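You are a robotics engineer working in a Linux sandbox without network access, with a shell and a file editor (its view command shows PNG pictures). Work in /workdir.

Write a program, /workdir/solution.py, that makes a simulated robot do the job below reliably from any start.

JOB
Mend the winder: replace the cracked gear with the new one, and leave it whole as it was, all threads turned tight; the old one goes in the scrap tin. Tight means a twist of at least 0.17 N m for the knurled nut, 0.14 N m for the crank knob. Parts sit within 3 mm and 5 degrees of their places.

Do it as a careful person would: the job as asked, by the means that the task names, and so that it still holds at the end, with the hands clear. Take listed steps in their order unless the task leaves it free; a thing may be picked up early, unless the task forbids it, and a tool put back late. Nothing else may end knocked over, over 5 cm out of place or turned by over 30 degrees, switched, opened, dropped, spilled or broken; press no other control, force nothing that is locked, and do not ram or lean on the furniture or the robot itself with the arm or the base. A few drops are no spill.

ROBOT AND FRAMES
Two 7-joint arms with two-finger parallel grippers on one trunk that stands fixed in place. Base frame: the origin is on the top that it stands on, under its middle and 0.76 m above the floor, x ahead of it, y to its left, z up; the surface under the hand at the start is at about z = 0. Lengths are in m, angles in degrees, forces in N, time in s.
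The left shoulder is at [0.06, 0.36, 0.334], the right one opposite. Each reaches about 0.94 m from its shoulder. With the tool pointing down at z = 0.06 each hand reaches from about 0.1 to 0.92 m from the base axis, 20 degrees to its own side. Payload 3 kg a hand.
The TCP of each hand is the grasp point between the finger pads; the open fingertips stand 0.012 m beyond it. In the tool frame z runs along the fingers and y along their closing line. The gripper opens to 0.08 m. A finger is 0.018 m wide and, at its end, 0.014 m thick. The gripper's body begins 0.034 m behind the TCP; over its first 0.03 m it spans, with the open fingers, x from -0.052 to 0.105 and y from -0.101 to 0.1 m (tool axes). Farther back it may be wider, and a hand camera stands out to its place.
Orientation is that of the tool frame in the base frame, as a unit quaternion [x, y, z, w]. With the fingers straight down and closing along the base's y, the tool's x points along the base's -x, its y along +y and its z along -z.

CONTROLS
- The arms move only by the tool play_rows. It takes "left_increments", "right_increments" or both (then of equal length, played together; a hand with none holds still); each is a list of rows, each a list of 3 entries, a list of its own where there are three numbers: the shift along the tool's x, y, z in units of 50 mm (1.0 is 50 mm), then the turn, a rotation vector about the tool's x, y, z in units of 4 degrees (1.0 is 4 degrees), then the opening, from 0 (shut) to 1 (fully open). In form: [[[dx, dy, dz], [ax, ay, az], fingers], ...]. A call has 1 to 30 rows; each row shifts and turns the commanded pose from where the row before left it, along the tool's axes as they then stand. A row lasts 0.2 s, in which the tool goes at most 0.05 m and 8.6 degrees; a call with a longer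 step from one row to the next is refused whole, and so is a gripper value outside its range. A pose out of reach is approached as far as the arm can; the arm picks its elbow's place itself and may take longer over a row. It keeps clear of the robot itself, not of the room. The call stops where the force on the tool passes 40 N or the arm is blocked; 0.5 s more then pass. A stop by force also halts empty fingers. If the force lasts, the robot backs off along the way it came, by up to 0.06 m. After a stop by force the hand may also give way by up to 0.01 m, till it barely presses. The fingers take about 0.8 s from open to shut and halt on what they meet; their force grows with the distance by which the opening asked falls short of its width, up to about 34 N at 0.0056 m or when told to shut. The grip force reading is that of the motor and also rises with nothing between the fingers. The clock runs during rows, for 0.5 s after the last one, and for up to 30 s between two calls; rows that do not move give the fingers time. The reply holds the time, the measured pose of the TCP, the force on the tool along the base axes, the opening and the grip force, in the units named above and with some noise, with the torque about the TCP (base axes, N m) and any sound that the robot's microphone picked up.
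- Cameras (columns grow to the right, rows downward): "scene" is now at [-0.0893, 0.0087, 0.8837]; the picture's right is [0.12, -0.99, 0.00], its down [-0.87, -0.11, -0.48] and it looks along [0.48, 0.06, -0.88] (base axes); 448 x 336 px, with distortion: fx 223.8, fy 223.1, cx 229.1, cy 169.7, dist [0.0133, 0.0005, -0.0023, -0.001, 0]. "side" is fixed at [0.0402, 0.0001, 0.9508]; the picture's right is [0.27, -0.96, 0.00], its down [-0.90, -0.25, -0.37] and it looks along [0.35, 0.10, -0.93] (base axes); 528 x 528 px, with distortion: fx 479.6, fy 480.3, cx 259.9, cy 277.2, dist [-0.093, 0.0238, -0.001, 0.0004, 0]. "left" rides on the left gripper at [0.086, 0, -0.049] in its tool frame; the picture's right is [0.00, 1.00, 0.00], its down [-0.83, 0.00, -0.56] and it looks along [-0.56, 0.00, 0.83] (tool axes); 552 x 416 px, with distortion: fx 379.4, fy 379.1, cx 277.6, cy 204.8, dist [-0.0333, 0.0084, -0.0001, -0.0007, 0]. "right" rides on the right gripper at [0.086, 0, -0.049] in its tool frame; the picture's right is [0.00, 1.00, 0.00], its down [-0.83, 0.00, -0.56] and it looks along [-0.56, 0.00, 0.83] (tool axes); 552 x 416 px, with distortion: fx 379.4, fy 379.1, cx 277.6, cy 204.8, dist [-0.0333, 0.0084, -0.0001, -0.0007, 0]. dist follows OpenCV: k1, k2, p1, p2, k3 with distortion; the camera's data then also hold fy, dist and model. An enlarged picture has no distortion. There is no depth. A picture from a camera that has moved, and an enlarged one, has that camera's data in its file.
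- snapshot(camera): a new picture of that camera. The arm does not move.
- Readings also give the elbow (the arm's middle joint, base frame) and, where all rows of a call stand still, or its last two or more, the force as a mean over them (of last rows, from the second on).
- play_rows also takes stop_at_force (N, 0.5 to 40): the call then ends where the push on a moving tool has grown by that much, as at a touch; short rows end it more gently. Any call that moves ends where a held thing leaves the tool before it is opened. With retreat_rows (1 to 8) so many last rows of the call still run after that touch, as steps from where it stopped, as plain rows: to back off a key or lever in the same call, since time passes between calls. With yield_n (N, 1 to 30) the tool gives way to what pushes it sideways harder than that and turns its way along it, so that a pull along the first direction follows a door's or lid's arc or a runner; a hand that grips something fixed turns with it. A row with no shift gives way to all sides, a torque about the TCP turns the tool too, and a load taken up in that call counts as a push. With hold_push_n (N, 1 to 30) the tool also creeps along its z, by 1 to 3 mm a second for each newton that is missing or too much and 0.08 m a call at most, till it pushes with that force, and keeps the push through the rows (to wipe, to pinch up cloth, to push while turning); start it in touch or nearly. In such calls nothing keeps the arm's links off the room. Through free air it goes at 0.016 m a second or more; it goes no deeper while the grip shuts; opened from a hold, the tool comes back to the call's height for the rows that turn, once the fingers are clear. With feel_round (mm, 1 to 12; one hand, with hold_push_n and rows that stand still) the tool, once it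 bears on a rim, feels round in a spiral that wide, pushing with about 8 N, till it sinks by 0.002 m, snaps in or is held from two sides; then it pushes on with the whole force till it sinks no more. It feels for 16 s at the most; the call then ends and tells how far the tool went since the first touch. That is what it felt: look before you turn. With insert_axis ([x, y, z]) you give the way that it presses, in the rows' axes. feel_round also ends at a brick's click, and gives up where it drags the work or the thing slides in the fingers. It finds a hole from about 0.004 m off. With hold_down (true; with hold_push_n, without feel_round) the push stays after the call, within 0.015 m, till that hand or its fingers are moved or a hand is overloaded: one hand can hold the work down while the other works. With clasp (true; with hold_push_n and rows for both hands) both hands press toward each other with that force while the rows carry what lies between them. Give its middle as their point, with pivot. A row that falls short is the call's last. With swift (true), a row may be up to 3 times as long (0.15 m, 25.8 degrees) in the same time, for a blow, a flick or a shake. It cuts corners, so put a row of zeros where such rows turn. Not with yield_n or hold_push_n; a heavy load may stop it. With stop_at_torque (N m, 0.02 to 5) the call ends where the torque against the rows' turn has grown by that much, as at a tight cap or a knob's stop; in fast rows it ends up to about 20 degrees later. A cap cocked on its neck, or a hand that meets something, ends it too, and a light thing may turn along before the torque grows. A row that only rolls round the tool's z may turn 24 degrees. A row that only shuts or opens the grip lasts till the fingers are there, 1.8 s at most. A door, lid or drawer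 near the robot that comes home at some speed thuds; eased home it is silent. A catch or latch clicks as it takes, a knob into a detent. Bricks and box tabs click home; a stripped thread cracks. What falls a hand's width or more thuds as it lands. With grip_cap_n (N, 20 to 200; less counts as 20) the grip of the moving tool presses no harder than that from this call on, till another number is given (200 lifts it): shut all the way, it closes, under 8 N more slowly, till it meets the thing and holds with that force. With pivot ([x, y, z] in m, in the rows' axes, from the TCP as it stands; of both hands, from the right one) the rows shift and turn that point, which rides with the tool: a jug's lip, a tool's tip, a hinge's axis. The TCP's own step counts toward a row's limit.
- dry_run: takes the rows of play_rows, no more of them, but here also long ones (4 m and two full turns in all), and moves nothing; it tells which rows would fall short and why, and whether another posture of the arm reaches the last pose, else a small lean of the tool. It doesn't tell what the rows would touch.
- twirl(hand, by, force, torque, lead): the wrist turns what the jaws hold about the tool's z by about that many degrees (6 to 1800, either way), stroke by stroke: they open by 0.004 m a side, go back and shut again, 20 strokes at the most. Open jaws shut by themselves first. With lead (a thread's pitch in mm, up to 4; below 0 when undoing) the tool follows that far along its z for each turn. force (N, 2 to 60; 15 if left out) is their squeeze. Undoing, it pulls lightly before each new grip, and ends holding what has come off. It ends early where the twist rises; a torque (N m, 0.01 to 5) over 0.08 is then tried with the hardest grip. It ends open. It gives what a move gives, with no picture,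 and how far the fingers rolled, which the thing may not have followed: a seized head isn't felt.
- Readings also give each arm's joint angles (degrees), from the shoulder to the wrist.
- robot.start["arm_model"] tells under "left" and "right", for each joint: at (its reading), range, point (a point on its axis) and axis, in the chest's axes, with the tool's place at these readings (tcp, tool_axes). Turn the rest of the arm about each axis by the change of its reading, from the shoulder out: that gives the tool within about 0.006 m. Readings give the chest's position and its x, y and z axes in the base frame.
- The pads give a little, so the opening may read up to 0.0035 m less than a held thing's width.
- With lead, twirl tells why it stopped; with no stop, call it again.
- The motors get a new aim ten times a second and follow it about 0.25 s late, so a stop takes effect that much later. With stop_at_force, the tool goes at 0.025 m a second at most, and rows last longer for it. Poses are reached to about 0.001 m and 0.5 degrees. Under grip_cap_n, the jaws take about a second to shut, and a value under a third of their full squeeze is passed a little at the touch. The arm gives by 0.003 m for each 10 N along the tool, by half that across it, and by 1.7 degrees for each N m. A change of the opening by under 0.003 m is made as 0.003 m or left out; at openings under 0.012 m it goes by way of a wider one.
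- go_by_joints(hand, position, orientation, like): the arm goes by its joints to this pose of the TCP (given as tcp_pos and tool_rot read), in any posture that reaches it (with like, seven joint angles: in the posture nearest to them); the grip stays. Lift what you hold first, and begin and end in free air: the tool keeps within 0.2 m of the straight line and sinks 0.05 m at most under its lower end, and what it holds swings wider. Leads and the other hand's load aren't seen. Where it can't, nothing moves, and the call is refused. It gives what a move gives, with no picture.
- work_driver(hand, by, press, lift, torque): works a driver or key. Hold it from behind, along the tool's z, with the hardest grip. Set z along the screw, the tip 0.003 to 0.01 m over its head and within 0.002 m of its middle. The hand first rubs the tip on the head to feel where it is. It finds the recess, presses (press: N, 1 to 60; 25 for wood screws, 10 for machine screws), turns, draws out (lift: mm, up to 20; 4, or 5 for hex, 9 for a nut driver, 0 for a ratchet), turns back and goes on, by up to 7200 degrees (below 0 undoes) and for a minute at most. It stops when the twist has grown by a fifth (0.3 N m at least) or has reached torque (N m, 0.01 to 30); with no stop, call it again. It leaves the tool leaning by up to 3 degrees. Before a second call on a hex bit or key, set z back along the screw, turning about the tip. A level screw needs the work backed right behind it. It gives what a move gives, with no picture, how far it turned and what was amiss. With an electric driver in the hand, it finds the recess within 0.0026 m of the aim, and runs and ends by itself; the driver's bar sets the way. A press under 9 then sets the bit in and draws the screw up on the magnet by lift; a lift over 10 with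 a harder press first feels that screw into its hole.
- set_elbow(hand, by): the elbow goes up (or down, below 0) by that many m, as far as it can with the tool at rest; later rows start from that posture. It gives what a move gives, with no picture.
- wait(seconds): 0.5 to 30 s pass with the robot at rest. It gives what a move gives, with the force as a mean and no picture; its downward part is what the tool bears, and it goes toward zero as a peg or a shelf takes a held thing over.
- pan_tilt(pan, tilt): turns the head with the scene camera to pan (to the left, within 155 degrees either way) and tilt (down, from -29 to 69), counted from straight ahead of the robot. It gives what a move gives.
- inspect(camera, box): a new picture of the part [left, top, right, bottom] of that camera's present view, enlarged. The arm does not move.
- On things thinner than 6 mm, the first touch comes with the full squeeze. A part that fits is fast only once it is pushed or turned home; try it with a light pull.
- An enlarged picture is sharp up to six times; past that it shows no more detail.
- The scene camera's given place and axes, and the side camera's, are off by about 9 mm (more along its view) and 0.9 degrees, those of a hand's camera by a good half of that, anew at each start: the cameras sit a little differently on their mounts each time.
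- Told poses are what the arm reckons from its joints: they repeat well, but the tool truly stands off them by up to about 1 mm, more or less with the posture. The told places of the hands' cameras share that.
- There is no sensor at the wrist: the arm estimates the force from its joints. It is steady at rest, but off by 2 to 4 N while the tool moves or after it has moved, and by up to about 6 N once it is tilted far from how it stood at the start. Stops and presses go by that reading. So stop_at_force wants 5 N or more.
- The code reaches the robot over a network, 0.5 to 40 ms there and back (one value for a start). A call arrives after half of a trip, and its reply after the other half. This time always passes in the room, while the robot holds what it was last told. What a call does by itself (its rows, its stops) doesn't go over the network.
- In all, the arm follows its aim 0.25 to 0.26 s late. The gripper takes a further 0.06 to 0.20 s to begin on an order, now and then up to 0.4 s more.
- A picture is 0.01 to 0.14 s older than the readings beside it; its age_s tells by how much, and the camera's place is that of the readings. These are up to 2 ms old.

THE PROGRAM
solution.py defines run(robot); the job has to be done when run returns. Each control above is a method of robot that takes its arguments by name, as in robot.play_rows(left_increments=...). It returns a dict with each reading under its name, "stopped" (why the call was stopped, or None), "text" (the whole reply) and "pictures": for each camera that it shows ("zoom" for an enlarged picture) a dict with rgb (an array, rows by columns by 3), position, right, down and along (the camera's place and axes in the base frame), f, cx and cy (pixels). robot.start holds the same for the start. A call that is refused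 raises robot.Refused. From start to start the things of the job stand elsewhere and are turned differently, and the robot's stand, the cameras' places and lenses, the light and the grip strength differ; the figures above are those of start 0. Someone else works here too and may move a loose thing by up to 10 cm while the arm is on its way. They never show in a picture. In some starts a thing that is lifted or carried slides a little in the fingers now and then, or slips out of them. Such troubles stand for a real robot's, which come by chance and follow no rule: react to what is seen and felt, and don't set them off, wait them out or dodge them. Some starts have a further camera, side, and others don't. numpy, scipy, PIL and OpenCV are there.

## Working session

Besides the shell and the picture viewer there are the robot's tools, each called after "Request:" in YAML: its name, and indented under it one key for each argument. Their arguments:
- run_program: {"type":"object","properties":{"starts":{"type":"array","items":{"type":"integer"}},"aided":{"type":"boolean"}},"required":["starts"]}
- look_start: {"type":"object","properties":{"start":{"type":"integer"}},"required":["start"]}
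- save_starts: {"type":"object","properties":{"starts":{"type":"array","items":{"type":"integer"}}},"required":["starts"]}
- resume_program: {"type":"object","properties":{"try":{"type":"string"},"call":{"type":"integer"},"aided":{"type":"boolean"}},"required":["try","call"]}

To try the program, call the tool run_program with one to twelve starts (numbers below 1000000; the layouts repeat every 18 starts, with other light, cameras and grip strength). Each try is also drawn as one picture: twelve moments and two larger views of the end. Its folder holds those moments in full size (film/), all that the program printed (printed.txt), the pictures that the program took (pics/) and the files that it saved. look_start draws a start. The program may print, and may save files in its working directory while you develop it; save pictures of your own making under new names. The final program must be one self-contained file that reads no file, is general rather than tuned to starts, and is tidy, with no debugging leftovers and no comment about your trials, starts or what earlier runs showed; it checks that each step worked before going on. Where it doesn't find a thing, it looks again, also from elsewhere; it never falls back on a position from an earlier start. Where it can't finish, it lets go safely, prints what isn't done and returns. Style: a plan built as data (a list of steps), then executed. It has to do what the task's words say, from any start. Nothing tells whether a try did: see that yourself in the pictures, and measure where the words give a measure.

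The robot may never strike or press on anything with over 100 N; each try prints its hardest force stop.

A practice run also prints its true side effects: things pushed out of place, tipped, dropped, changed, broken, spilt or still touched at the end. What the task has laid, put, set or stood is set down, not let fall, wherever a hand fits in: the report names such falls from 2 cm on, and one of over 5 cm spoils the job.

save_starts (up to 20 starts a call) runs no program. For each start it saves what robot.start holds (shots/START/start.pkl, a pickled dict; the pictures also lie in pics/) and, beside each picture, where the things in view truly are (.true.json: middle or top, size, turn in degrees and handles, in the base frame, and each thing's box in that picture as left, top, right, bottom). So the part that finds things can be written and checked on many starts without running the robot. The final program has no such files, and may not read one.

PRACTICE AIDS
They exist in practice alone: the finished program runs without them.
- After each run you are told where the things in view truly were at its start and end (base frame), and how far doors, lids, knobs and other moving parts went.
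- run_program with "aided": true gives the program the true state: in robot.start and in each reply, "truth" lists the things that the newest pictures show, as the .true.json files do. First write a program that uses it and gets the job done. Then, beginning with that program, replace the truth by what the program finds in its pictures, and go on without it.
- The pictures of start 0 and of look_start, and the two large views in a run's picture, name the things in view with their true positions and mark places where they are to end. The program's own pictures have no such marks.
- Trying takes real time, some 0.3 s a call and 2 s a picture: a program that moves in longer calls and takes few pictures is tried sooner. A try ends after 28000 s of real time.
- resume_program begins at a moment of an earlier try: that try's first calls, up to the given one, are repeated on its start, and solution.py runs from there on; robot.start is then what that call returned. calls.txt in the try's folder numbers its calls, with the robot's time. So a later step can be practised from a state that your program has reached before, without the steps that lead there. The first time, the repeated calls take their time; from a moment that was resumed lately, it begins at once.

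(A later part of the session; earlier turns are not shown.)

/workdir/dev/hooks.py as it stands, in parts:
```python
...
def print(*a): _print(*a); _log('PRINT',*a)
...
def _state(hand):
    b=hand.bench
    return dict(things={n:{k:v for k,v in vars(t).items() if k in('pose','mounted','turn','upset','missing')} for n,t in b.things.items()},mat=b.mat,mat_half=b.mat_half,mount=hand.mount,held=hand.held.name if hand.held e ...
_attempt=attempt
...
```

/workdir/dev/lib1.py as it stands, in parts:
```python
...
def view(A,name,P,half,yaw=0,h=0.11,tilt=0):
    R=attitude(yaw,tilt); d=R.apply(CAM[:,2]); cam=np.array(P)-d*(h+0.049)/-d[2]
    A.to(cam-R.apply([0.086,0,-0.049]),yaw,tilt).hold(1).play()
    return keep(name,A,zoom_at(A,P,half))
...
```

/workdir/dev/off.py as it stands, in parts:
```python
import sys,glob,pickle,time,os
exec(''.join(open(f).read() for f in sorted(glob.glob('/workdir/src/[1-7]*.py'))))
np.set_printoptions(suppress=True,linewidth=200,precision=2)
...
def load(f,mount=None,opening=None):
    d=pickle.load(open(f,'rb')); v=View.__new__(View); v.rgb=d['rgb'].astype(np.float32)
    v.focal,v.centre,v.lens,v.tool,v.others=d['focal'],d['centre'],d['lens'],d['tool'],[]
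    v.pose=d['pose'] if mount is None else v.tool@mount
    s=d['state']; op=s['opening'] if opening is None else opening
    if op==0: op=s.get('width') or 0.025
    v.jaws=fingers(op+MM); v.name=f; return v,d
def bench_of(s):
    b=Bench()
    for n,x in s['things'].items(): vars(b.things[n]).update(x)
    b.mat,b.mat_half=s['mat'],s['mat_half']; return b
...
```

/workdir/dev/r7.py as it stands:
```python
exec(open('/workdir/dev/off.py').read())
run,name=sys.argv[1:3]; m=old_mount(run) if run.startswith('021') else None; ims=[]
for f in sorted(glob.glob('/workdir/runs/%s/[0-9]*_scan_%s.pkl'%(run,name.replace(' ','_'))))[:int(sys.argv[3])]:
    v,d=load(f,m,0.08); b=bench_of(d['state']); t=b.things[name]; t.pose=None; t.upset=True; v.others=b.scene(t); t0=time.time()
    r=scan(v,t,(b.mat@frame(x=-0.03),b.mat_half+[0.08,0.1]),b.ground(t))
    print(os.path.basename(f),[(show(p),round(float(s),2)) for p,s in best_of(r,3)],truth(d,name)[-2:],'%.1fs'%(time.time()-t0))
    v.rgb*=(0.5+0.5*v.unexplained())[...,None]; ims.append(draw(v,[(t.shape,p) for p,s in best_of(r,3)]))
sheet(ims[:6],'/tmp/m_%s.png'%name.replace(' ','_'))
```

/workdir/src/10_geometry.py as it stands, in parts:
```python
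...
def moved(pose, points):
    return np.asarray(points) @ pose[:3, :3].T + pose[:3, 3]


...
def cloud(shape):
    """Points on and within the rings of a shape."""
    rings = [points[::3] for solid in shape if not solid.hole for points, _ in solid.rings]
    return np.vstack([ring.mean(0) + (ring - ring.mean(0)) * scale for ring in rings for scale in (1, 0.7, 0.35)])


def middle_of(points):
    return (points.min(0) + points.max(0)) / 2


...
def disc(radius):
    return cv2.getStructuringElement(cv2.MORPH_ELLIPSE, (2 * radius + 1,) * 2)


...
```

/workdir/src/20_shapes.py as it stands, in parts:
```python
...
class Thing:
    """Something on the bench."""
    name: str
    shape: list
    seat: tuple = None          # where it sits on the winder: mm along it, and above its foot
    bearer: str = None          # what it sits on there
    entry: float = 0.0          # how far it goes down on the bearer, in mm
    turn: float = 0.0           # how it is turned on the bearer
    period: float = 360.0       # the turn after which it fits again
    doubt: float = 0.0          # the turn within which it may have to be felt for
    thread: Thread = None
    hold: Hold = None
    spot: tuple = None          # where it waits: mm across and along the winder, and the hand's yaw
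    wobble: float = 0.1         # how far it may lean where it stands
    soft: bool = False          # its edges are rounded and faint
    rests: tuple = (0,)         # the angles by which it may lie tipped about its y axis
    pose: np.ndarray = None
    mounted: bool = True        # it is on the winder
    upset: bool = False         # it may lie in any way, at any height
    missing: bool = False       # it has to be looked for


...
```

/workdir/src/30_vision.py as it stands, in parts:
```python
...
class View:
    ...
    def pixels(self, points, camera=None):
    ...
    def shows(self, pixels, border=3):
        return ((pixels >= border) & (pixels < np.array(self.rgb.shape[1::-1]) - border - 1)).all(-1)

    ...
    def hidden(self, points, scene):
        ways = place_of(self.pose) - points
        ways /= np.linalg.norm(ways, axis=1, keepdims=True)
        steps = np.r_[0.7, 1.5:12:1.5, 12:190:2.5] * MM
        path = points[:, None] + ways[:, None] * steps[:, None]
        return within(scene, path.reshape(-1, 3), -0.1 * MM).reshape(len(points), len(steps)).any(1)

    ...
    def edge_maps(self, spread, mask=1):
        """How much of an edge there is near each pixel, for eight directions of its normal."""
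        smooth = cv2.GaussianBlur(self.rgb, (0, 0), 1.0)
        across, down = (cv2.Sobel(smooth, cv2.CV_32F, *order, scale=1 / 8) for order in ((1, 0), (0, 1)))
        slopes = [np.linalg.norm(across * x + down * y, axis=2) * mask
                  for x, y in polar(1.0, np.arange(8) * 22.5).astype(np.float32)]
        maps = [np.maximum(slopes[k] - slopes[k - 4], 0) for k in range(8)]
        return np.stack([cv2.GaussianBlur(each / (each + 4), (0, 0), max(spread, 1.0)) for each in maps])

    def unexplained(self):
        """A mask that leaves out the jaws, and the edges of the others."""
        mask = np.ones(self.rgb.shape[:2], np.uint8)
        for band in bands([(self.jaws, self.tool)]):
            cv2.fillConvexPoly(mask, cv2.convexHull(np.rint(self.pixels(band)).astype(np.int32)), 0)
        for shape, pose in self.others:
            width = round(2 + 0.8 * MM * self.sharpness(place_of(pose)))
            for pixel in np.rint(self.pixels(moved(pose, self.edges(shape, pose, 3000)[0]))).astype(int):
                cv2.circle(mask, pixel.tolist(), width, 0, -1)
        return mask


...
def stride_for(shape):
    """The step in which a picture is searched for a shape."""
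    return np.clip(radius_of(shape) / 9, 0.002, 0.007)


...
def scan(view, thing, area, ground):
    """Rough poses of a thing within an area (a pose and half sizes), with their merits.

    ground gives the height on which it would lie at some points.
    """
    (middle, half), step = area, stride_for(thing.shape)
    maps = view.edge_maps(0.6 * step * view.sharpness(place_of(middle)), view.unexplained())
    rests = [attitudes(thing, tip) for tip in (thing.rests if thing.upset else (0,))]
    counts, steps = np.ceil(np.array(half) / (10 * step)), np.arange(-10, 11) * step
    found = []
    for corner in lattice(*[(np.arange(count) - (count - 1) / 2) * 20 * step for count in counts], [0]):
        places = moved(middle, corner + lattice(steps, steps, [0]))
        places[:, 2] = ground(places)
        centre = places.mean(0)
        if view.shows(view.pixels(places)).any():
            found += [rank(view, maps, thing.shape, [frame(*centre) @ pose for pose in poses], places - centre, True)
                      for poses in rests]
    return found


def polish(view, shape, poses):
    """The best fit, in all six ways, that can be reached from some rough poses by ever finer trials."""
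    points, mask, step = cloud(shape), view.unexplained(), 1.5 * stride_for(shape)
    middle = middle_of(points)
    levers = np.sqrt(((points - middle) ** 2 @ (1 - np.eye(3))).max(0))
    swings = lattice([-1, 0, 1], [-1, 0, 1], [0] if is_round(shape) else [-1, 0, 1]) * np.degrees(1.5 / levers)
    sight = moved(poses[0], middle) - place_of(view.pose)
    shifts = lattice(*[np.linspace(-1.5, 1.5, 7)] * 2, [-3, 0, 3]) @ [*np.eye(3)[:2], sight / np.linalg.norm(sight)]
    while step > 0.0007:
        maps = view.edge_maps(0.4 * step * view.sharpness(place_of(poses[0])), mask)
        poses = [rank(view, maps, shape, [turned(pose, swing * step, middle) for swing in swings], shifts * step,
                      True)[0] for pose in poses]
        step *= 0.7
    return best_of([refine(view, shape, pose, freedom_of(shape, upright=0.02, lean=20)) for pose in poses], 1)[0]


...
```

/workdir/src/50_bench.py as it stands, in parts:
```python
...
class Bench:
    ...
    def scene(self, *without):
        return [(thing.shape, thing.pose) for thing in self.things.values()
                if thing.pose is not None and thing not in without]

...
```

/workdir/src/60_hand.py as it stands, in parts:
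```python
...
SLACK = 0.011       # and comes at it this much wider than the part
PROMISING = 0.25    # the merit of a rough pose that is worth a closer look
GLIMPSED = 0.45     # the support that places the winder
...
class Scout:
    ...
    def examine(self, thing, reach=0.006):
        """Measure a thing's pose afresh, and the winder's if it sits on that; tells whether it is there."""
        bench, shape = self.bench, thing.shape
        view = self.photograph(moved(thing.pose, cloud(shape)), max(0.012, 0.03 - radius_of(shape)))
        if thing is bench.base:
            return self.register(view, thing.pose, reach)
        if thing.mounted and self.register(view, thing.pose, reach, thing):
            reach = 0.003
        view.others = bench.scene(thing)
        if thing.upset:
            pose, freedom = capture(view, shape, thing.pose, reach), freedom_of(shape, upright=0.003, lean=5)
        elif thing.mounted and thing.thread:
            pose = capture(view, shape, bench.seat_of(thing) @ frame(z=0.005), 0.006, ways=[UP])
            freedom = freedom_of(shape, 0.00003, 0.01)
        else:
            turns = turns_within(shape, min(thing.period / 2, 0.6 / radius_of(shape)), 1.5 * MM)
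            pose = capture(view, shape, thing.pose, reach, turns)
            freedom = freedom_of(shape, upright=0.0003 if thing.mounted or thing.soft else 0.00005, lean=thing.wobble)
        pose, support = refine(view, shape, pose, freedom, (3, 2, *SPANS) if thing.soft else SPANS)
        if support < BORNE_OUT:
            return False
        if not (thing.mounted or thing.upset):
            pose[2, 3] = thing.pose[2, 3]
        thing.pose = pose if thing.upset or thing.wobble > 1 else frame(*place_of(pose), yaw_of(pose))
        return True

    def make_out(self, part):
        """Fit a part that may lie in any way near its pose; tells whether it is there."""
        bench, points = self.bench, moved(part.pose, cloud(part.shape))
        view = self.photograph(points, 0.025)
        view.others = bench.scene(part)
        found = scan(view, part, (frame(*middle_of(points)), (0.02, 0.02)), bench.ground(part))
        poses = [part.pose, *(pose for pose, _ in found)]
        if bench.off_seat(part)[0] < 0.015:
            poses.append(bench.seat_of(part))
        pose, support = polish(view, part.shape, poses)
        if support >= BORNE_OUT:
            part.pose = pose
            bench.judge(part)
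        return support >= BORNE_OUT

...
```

View /tmp/m_left_nut.png

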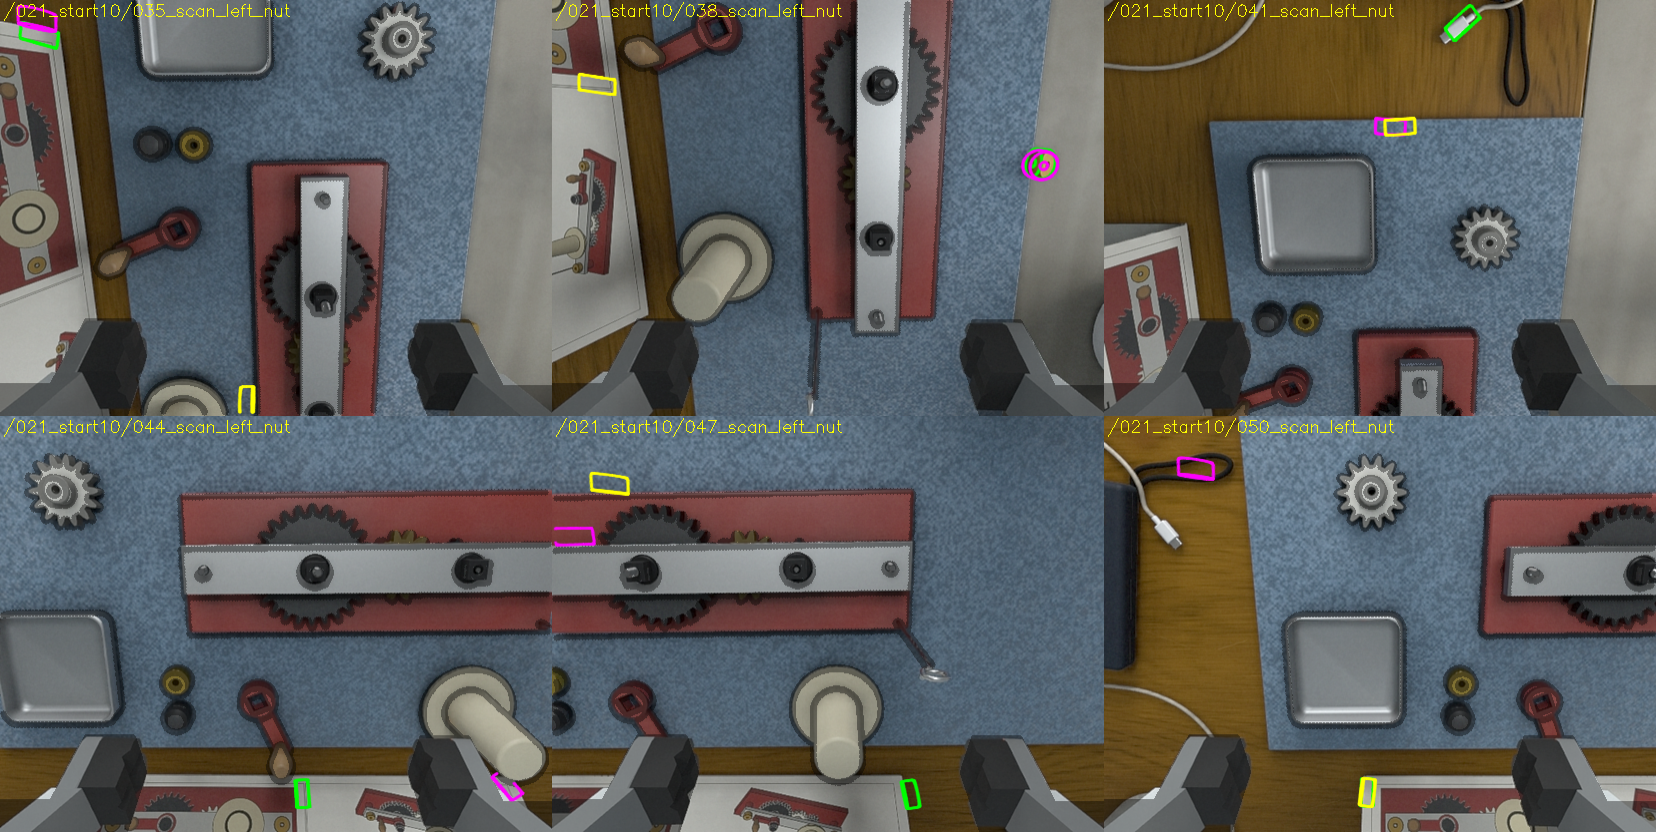

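```bash
cd /workdir && cat > dev/ed.py <<'EOF'
def sub(path, old, new):
    path='/workdir/src/'+{'1':'10_geometry.py','2':'20_shapes.py','3':'30_vision.py','4':'40_arm.py','5':'50_bench.py','6':'60_hand.py','7':'70_steps.py'}[path] if len(path)==1 else path
    s=open(path).read()
    assert s.count(old)==1, (path, old, s.count(old))
    open(path,'w').write(s.replace(old,new))
EOF
python3 - <<'EOF'
exec(open('/workdir/dev/ed.py').read())
sub('3','''        slopes = [np.linalg.norm(across * x + down * y, axis=2) * mask
''','''        slopes = [np.linalg.norm(across * x + down * y, axis=2)
''')
sub('3','''cv2.GaussianBlur(each / (each + 4), (0, 0)''','''cv2.GaussianBlur(each / (each + 4) * mask, (0, 0)''')
sub('3','''    def unexplained(self):
        """A mask that leaves out the jaws, and the edges of the others."""
        mask = np.ones(self.rgb.shape[:2], np.uint8)
''','''    def tints(self):
        """The picture's colours, on a scale that heeds hue much more than brightness."""
        logs = np.log(cv2.GaussianBlur(self.rgb, (0, 0), 1.0) + 8)
        return logs - 0.85 * logs.mean(2, keepdims=True)

    def tints_of(self, shape, pose):
        points = moved(pose, cloud(shape))
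        points = points[self.shows(self.pixels(points))]
        points = points[::len(points) // 60 + 1]
        column, row = self.pixels(points[~self.hidden(points, [*self.others, (self.jaws, self.tool)])]).astype(int).T
        return self.tints()[row, column]

    def chances(self, tints):
        """A mask for the edges of a thing with some tints: they are not those of the jaws or the others."""
        mask, own = np.ones(self.rgb.shape[:2], np.float32), self.tints()
        if len(tints):
            likeness = np.mean([np.exp(-((own - tint) ** 2).sum(2) / 0.1 ** 2) for tint in tints], 0)
            mask = cv2.dilate(np.clip(0.25 + 6 * likeness, 0, 1), disc(3))
''')
sub('3','''view.unexplained())
    rests''','''view.chances(thing.tints))
    rests''')
sub('3','''def polish(view, shape, poses):
    """The best fit, in all six ways, that can be reached from some rough poses by ever finer trials."""
    points, mask, step = cloud(shape), view.unexplained(), 1.5 * stride_for(shape)
    middle = middle_of(points)
''','''def polish(view, thing, poses):
    """The best fit, in all six ways, that can be reached from some rough poses by ever finer trials."""
    shape, points, mask = thing.shape, cloud(thing.shape), view.chances(thing.tints)
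    middle, step = middle_of(points), 1.5 * stride_for(shape)
''')
sub('6','polish(view, part.shape, poses)','polish(view, part, poses)')
sub('6','''        if not (thing.mounted or thing.upset):
            pose[2, 3]''','''        thing.tints = [*thing.tints[-60:], *view.tints_of(shape, pose)]
        if not (thing.mounted or thing.upset):
            pose[2, 3]''')
sub('2','''    pose: np.ndarray = None
''','''    pose: np.ndarray = None
    tints: list = ()            # the colours in which it has been seen
''')
sub('6','PROMISING = 0.25 ','PROMISING = 0.2  ')
sub('/workdir/dev/hooks.py',"'upset','missing')","'upset','missing','tints')")
sub('/workdir/dev/r7.py',"t.pose=None; t.upset=True;","t.pose=None; t.upset=True; t.tints=TT;")
sub('/workdir/dev/r7.py',"v.unexplained()","v.chances(t.tints)")
sub('/workdir/dev/r7.py',"ims=[]\n","""ims=[]; TT=[]
for f in [f for f in sorted(glob.glob('/workdir/runs/%s/[0-9][0-9][0-9]_%s.pkl'%(run,name.replace(' ','_'))))][:1]:
    v,d=load(f,m); b=bench_of(d['state']); t=b.things[name]; v.others=b.scene(t); TT+=list(v.tints_of(t.shape,t.pose)); print(f,len(TT))
""")
EOF
(python3 dev/r7.py 021_start10 "left nut" 8 > /tmp/a.txt 2>&1 & python3 dev/r7.py 019_start0 crank 6 > /tmp/b.txt 2>&1; wait); cat /tmp/a.txt /tmp/b.txt | tr -s ' ' | cut -c1-170
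```

```text
/workdir/runs/021_start10/033_left_nut.pkl 54
035_scan_left_nut.pkl [('[418.8 259.5 20.5] y0.0 l90.0', 0.24), ('[430.7 258.8 20.5] y173.8 l90.0', 0.22), ('[418.5 239.5 20.5] y0.0 l90.0', 0.22)] [([0.21, 0.193, 0.012]
038_scan_left_nut.pkl [('[205.8 194.8 0. ] y0.0 l0.0', 0.32), ('[217.6 192.1 12.5] y173.8 l90.0', 0.31), ('[225.9 185. 20.5] y111.7 l90.0', 0.22)] [([0.21, 0.193, 0.012],
041_scan_left_nut.pkl [('[ 332.5 -248.1 12.5] y124.1 l90.0', 0.35), ('[ 347.9 -165.5 12.5] y-86.9 l90.0', 0.32), ('[ 324.6 -239.9 12.5] y124.1 l90.0', 0.28)] [([0.21, 0.1
044_scan_left_nut.pkl [('[ 574.3 -126.5 12.5] y37.2 l90.0', 0.24), ('[ 579.4 -114.7 12.5] y-136.6 l90.0', 0.22), ('[569.9 331.7 12.5] y-49.7 l90.0', 0.15)] [([0.21, 0.193
047_scan_left_nut.pkl [('[590.5 481. 12.5] y136.6 l90.0', 0.22), ('[551.3 466.7 12.5] y124.1 l90.0', 0.22), ('[551.3 466.7 12.5] y124.1 l90.0', 0.21)] [([0.21, 0.193, 0.0
050_scan_left_nut.pkl [('[ 269.7 -210.3 12.5] y0.0 l90.0', 0.37), ('[ 254.2 -184.8 12.5] y-12.4 l90.0', 0.32), ('[ 263.6 -189.9 12.5] y161.4 l90.0', 0.27)] [([0.21, 0.193
053_scan_left_nut.pkl [('[209.8 194.7 0. ] y0.0 l0.0', 0.36), ('[217.6 192.1 12.5] y173.8 l90.0', 0.34), ('[223.7 190.5 8. ] y0.0 l0.0', 0.27)] [([0.21, 0.193, 0.012], -1
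056_scan_left_nut.pkl [('[209.7 192.7 0. ] y0.0 l0.0', 0.35), ('[205.8 194.7 12.5] y0.0 l90.0', 0.33), ('[223.8 196.5 8. ] y0.0 l0.0', 0.28)] [([0.21, 0.193, 0.012], -118
/workdir/runs/019_start0/022_crank.pkl 54
078_scan_crank.pkl [('[492.7 116.1 24.3] y-64.3 l87.0', 0.16), ('[457.2 117.1 24.3] y115.7 l87.0', 0.16), ('[604.9 85.5 16.3] y-77.1 l87.0', 0.15)] [([0.462, 0.128, 0.022
081_scan_crank.pkl [('[617.6 -92.7 16.3] y180.0 l87.0', 0.18), ('[607.9 -92.7 0.3] y180.0 l0.0', 0.17), ('[604.1 -90.4 16.3] y-167.1 l87.0', 0.17)] [([0.462, 0.128, 0.022
084_scan_crank.pkl [('[492.7 116.1 24.3] y-64.3 l87.0', 0.18), ('[587.8 146.1 0.3] y165.0 l0.0', 0.15), ('[457. 91.7 24.3] y102.9 l87.0', 0.14)] [([0.462, 0.128, 0.022], 
086_scan_crank.pkl [('[492.7 116.1 24.3] y-64.3 l87.0', 0.21), ('[456.7 102.4 24.3] y115.7 l87.0', 0.19), ('[457.2 117.1 24.3] y115.7 l87.0', 0.18)] [([0.462, 0.128, 0.02
088_scan_crank.pkl [('[ 614.9 -106.7 0.3] y180.0 l0.0', 0.16), ('[492.7 116.1 24.3] y-64.3 l87.0', 0.16), ('[605.1 88.8 16.3] y-64.3 l87.0', 0.16)] [([0.462, 0.128, 0.022
091_scan_crank.pkl [('[584.2 138.3 16.3] y180.0 l87.0', 0.16), ('[596.9 207.9 16.3] y-25.7 l87.0', 0.15), ('[600.9 138.3 0.3] y180.0 l0.0', 0.15)] [([0.462, 0.128, 0.022]
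```

View /tmp/m_crank.png

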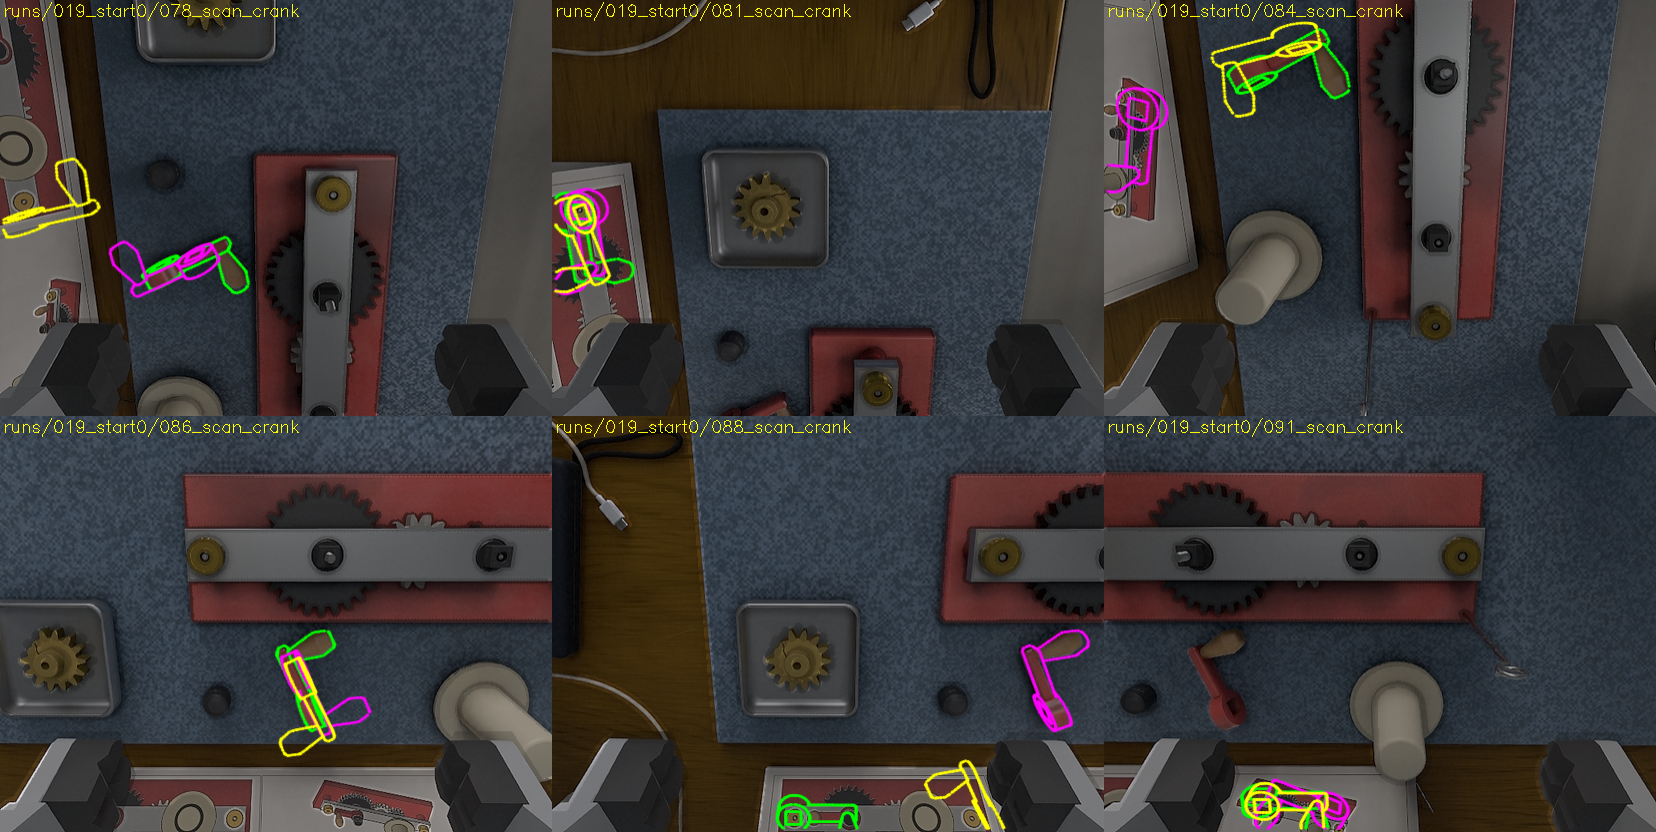

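```bash
cd /workdir && wc -l src/* && cat src/10_geometry* src/20_shapes*
```

```text
  258 src/10_geometry.py
  117 src/20_shapes.py
  317 src/30_vision.py
  125 src/40_arm.py
   76 src/50_bench.py
  422 src/60_hand.py
  354 src/70_steps.py
 1669 total
"""Mend the wool winder: take it apart, change the cracked gear and build it up again.

The right hand does the work. Every part is found by fitting the edges of its shape to pictures
from the hand's camera, whose mount is first calibrated on the winder itself. Shapes are given in
millimetres; all else is in metres, degrees and newtons.
"""
from contextlib import suppress
from dataclasses import dataclass

import cv2
import numpy as np
from scipy.optimize import least_squares
from scipy.spatial.transform import Rotation

MM = 0.001
UP = np.array([0.0, 0.0, 1.0])


class Trouble(Exception):
    """A step did not go as it should."""


class OutOfReach(Trouble):
    """The arm cannot get to where it is wanted."""


# ---------------------------------------------------------------- frames

def frame(x=0.0, y=0.0, z=0.0, yaw=0.0):
    pose = np.eye(4)
    pose[:3, :3] = Rotation.from_euler("z", yaw, degrees=True).as_matrix()
    pose[:3, 3] = x, y, z
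    return pose


def moved(pose, points):
    return np.asarray(points) @ pose[:3, :3].T + pose[:3, 3]


def nudged(pose, change, about=(0.0, 0.0, 0.0)):
    """The pose shifted by change[:3] and turned by change[3:] (degrees) about a point, in its own axes."""
    step = np.eye(4)
    step[:3, :3] = Rotation.from_rotvec(change[3:], degrees=True).as_matrix()
    step[:3, 3] = about - step[:3, :3] @ about + change[:3]
    return pose @ step


def turned(pose, turn, about=(0.0, 0.0, 0.0)):
    return nudged(pose, np.r_[0, 0, 0, turn], about)


def inverse(pose):
    return np.linalg.inv(pose)


def place_of(pose):
    return pose[:3, 3].copy()


def yaw_of(pose):
    return np.degrees(np.arctan2(pose[1, 0], pose[0, 0]))


def lean_of(pose):
    return np.degrees(np.arccos(np.clip(pose[2, 2], -1, 1)))


def wrapped(angle, period=360.0):
    return (angle + period / 2) % period - period / 2


def change_between(one, other):
    """The shift and the turn that nudge one pose onto another."""
    step = inverse(one) @ other
    return step[:3, 3], Rotation.from_matrix(step[:3, :3]).as_rotvec(degrees=True)


def lattice(*axes):
    return np.stack(np.meshgrid(*axes, indexing="ij"), -1).reshape(-1, len(axes))


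# ---------------------------------------------------------------- shapes

def polar(radii, angles):
    return np.stack([radii * np.cos(np.radians(angles)), radii * np.sin(np.radians(angles))], -1)


AROUND = polar(1.0, (np.arange(0, 360, 90)[:, None] + np.linspace(0.01, 89.99, 31)).ravel())


class Solid:
    """An upright body: an oblong core, or just an axis, padded by a radius that changes with height.

    levels are (height, radius) from the bottom up. rims are the levels that show as edges, flanks
    tells whether the silhouette does, and a hole has edges but no substance.
    """

    def __init__(self, *levels, core=(0, 0), at=(0, 0), rims=(), flanks=True, hole=False):
        self.heights, self.radii = np.array(levels, float).T * MM
        self.half, self.at = np.array(core) * MM / 2, np.array(at) * MM
        self.rims, self.flanks, self.hole = [k % len(levels) for k in rims], flanks, hole
        self.rings = [self.ring(height, radius, 0.8 * MM) for height, radius in zip(self.heights, self.radii)]

    def outline(self, radius):
        return np.sign(AROUND) * self.half + AROUND * radius

    def beyond(self, flat):
        """How far level points lie outside the core."""
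        over = np.abs(flat) - self.half
        return np.linalg.norm(np.maximum(over, 0), axis=1) + np.minimum(over.max(1), 0)

    def ring(self, height, radius, spacing):
        """Evenly spaced points round the body at one level, and the ring's direction at each."""
        outline = self.outline(radius)
        sides = np.roll(outline, -1, 0) - outline
        lengths = np.linalg.norm(sides, axis=1)
        ends = np.cumsum(lengths)
        count = int(np.clip(ends[-1] / spacing, 16, 300))
        marks = (np.arange(count) + 0.5) / count * ends[-1]
        side = np.searchsorted(ends, marks)
        ways = sides[side] / lengths[side, None]
        points = outline[side] + ways * (marks - ends[side] + lengths[side])[:, None] + self.at
        return np.c_[points, np.full(count, height)], np.c_[ways, np.zeros(count)]

    def holds(self, points, margin=0.0):
        """Which points lie in the body, grown by margin."""
        flat, height = points[:, :2] - self.at, points[:, 2]
        inside = (height > self.heights[0] - margin) & (height < self.heights[-1] + margin) & (not self.hole)
        inside[inside] = self.beyond(flat[inside]) < np.interp(height[inside], self.heights, self.radii) + margin
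        return inside

    def edges(self, eye):
        """Points and directions of the rims, and of the silhouette as seen from eye."""
        found = [self.rings[k] for k in self.rims]
        if not self.flanks:
            return found
        rises, flares = np.r_[0, np.diff(self.heights), 0], np.r_[1, np.diff(self.radii), -1]

        def facing(band, points, outward):
            sight = eye - points
            return (sight[:, :2] * outward).sum(1) * rises[band] > sight[:, 2] * flares[band]

        for k, (points, ways) in enumerate(self.rings):
            outward = ways[:, 1::-1] * [1, -1]
            turns = (facing(k, points, outward) != facing(k + 1, points, outward)) & (k not in self.rims)
            found.append((points[turns], ways[turns]))
        outlines = [np.c_[self.outline(radius) + self.at, np.full(len(AROUND), height)]
                    for height, radius in zip(self.heights, self.radii)]
        for band, (low, high) in enumerate(zip(outlines, outlines[1:]), 1):
            front = facing(band, low, AROUND)
            for k in np.flatnonzero(front != np.roll(front, 1)):
                rise = high[k] - low[k]
                count = int(np.clip(np.linalg.norm(rise) / (0.8 * MM), 1, 50))
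                found.append((low[k] + rise * ((np.arange(count) + 0.5) / count)[:, None],
                              np.tile(rise / np.linalg.norm(rise), (count, 1))))
        return found


class Toothed(Solid):
    """A gear's disc, with a tooth at the given angle."""

    def __init__(self, count, angle):
        radii = (1.75 * count + np.array([-3.9, 0.2, 3.2])) * MM
        spans = np.degrees(np.array([6.1, 4.4, 1.9]) * MM / radii) / 2
        self.angles = (angle + np.arange(count)[:, None] * 360 / count + np.r_[-spans, spans[::-1]]).ravel()
        self.reaches = np.tile(np.r_[radii, radii[::-1]], count)
        super().__init__((0, 0), (10, 0), rims=(0, 1), flanks=False)

    def outline(self, radius):
        return polar(self.reaches, self.angles)

    def beyond(self, flat):
        angles = np.degrees(np.arctan2(flat[:, 1], flat[:, 0]))
        return np.hypot(*flat.T) - np.interp(angles, self.angles, self.reaches, period=360)


class Placed:
    """A shape set at a pose within a larger shape."""

    def __init__(self, shape, pose):
        self.shape, self.pose = shape, pose

    def holds(self, points, margin=0.0):
        return within([(self.shape, self.pose)], points, margin)

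    def edges(self, eye):
        local = moved(inverse(self.pose), eye)
        return [(moved(self.pose, points), ways @ self.pose[:3, :3].T)
                for solid in self.shape for points, ways in solid.edges(local)]


def block(low, high, core, **options):
    return Solid((low, 0), (high, 0), core=core, **options)


def bore(radius, height, at=(0, 0)):
    return Solid((height - 1, radius), (height, radius), at=at, rims=(-1,), flanks=False, hole=True)


def within(scene, points, margin=0.0):
    """Which points lie in any body of a scene, a list of (shape, pose)."""
    inside = np.zeros(len(points), bool)
    for shape, pose in scene:
        local = moved(inverse(pose), points)
        for solid in shape:
            inside |= solid.holds(local, margin)
    return inside


def cloud(shape):
    """Points on and within the rings of a shape."""
    rings = [points[::3] for solid in shape if not solid.hole for points, _ in solid.rings]
    return np.vstack([ring.mean(0) + (ring - ring.mean(0)) * scale for ring in rings for scale in (1, 0.7, 0.35)])


def middle_of(points):
    return (points.min(0) + points.max(0)) / 2


def radius_of(shape):
    return np.hypot(*cloud(shape)[:, :2].T).max()


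def is_round(shape):
    return not any(isinstance(solid, Toothed) or solid.half.any() or solid.at.any() for solid in shape)


def bands(scene):
    """The corner points of convex slices that together make up a scene."""
    return [moved(pose, np.vstack([low[0], high[0]])) for shape, pose in scene for solid in shape
            if not solid.hole for low, high in zip(solid.rings, solid.rings[1:])]


def disc(radius):
    return cv2.getStructuringElement(cv2.MORPH_ELLIPSE, (2 * radius + 1,) * 2)


class Relief:
    """How high a scene stands over each millimetre of the bench, with its bodies grown by margin."""

    CORNER, SIZE = np.array([0.0, -0.7]), np.array([900, 1400])

    def __init__(self, scene, floor, margin):
        heights = np.full(self.SIZE[::-1], floor, np.float32)
        for band in sorted(bands(scene), key=lambda band: band[:, 2].max()):
            cv2.fillConvexPoly(heights, cv2.convexHull(self.cells(band)), float(band[:, 2].max() + margin))
        self.heights = np.maximum(cv2.dilate(heights, disc(round(margin / MM))), floor)

    def cells(self, points):
        return np.clip(np.rint((points[:, :2] - self.CORNER) / MM), 0, self.SIZE - 1).astype(np.int32)

    def under(self, points):
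        column, row = self.cells(points).T
        return self.heights[row, column]

    def depth(self, points):
        """How far the worst of some points lies below the relief."""
        return (self.under(points) - points[:, 2]).max()


# ---------------------------------------------------------------- the things

def stud(height, tip=2.0):
    return [Solid((0, 3), (height - 1.6, 3), (height, tip), rims=(-1,))]


def shafted(teeth):
    return [Toothed(teeth, 0), Solid((10, 10.5), (31.5, 10.5), (32, 10), rims=(-1,)),
            Solid((32, 0.3), (44.8, 0.3), core=(13.4, 13.4), rims=(-1,))]


def fingers(opening):
    return [block(low, high, (width, thick), at=(0, side * (opening / MM + thick) / 2))
            for side in (-1, 1) for low, high, width, thick in ((-8, 12, 18, 14), (-34, -8, 20, 28))]


STUD_V, CRANK_V, IDLER_V, CONE_V = 132, -50, 21, 64     # places along the winder
HANDLE = 0, -53.3, 36                                   # the thick of the crank's handle

BASE = [Solid((0, 0.1), (0.4, 1.5), (1.5, 2.6), (3, 3), (13, 3), (14.5, 2.6), (15.6, 1.5), (16, 0.1), core=(109, 304)),
        Solid((16, 10), (38, 10), at=(0, -STUD_V), rims=(-1,)), Solid((16, 10), (38, 10), at=(0, STUD_V), rims=(-1,)),
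        Solid((16, 2), (122, 2), at=(50, 145)), Solid((122, 2), (142, 2), core=(0, 16), at=(50, 145), flanks=False)]
PLATE = [block(0, 10, (36, 296), rims=(0, 1)), bore(11.3, 10, (0, CRANK_V)), bore(11.3, 10, (0, CONE_V)),
         bore(3.75, 10, (0, -STUD_V)), bore(3.75, 10, (0, STUD_V))]
NUT = [Solid((0, 12.1), (1.2, 12.5), (10.7, 12.5), (11.9, 11.85), rims=(0, -1)), bore(3.35, 0), bore(3.35, 11.9)]
KNOB = [Solid((0, 12.1), (1.2, 12.4), (10.7, 12.4), (11.9, 11.85), (15.8, 10.5), rims=(0, -2, -1)), bore(3.35, 0)]
CRANK = [Solid((0, 16), (12.7, 16), rims=(0, -1)), block(0, 12.7, (15, 15), rims=(0, -1), flanks=False, hole=True),
         Solid((1.9, 0.5), (3.9, 2.5), (9, 2.5), (11, 0.5), core=(10.6, 45), at=(0, -37)),
         Solid((11, 4.9), (30.4, 9.3), (36.3, 10.4), (46.5, 7.5), (48, 5.8), at=HANDLE[:2])]
CONE = [Solid((0, 14), (15, 14), flanks=False), Solid((15, 40), (18, 40), rims=(-1,)),
        Solid((18, 20.8), (93, 17.2), (95.5, 14.7))]
GEAR = [Toothed(14, 90), Solid((10, 10.2), (19.7, 10.2), (20.5, 9.6), rims=(-1,)), bore(3.4, 0), bore(3.4, 20.5)]
TIN = [Solid((0, 8.6), (3, 11.6), (18.3, 12.4), (20.3, 11.4), core=(76.8, 76.8), hole=True),
       block(0, 3, (88, 88), flanks=False),
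       *[block(3, 20, np.where(at, 2, 86), at=at, flanks=False) for at in ((48, 0), (-48, 0), (0, 48), (0, -48))]]
BACKDROP = [block(0, 40, (300, 1400), at=(170, 0)), block(0, 270, (300, 1400), at=(195, 0))]
HAND = [block(-64, -34, (40, 202)), block(-140, -64, (58, 204)), block(-76, -40, (26, 34), at=(-39, 0)),
        block(-80, -62, (44, 30), at=(45, 0)), block(-80, -44, (42, 44), at=(84.5, 0))]


@dataclass
class Hold:
    """How the hand takes a part: it pinches it at a height (mm), or at another point if it has fallen over.

    yaw and tilt are the hand's while the part is on the winder; a keyed part is taken that way
    wherever it stands.
    """
    height: float
    yaw: float = 0.0
    tilt: float = 0.0
    keyed: bool = False
    fallen: tuple = None


@dataclass
class Thread:
    """The twist that makes a part tight, and the yaws between which the hand has room to turn it."""
    twist: float
    room: tuple = (0, 240)


@dataclass(eq=False)
class Thing:
    """Something on the bench."""
    name: str
    shape: list
    seat: tuple = None          # where it sits on the winder: mm along it, and above its foot
    bearer: str = None          # what it sits on there
    entry: float = 0.0          # how far it goes down on the bearer, in mm
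    turn: float = 0.0           # how it is turned on the bearer
    period: float = 360.0       # the turn after which it fits again
    doubt: float = 0.0          # the turn within which it may have to be felt for
    thread: Thread = None
    hold: Hold = None
    spot: tuple = None          # where it waits: mm across and along the winder, and the hand's yaw
    wobble: float = 0.1         # how far it may lean where it stands
    soft: bool = False          # its edges are rounded and faint
    rests: tuple = (0,)         # the angles by which it may lie tipped about its y axis
    pose: np.ndarray = None
    tints: list = ()            # the colours in which it has been seen
    mounted: bool = True        # it is on the winder
    upset: bool = False         # it may lie in any way, at any height
    missing: bool = False       # it has to be looked for


def things_of_the_job():
    def gear(name, **more):
        return Thing(name, GEAR, (IDLER_V, 16), "idler pin", 21, period=360 / 14, doubt=12,
                     hold=Hold(18.5, 90, fallen=(0, 0, 5)), spot=(-30, -220, 90), rests=(0, 90, 150, 180), **more)

    def nut(side, along, **more):
        return Thing(f"{side} nut", NUT, (along, 48), f"{side} stud", 11, period=1, rests=(0, 90), **more)

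    things = [
        Thing("base", BASE, (0, 0)),
        Thing("right stud", stud(21), (-STUD_V, 38)),
        Thing("left stud", stud(21), (STUD_V, 38)),
        Thing("crank pin", stud(11), (CRANK_V, 61)),
        Thing("idler pin", stud(21, 1.5), (IDLER_V, 16)),
        Thing("large gear", shafted(26), (CRANK_V, 16)),
        Thing("small gear", [*shafted(10), bore(3.4, 44.8)], (CONE_V, 16)),
        gear("cracked gear"),
        gear("new gear", mounted=False),
        Thing("plate", PLATE, (0, 38), "base", 24, hold=Hold(6.5, 90, keyed=True), spot=(-103, 0, 90)),
        nut("right", -STUD_V, thread=Thread(0.17), hold=Hold(7.5), spot=(110, -172, 0)),
        nut("left", STUD_V, thread=Thread(0.17, (-40, 70)), hold=Hold(8.2, 15, -12), spot=(130, -20, 0)),
        Thing("crank", CRANK, (CRANK_V, 48.5), "large gear", 24, doubt=6, wobble=3, rests=(0, -87, 87),
              hold=Hold(8.8, 248, keyed=True, fallen=HANDLE), spot=(124, -92, 0)),
        Thing("knob", KNOB, (CRANK_V, 62.4), "crank pin", 10, period=1, rests=(0, 90, 180),
              thread=Thread(0.14), hold=Hold(7), spot=(146, -172, 0)),
        Thing("cone", CONE, (CONE_V, 48.7), "small gear", 13, period=90, doubt=48, rests=(0, 30, 107),
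              hold=Hold(71), spot=(130, 115, 20)),
        Thing("tin", TIN, period=90, soft=True, mounted=False),
    ]
    return {thing.name: thing for thing in things}
```

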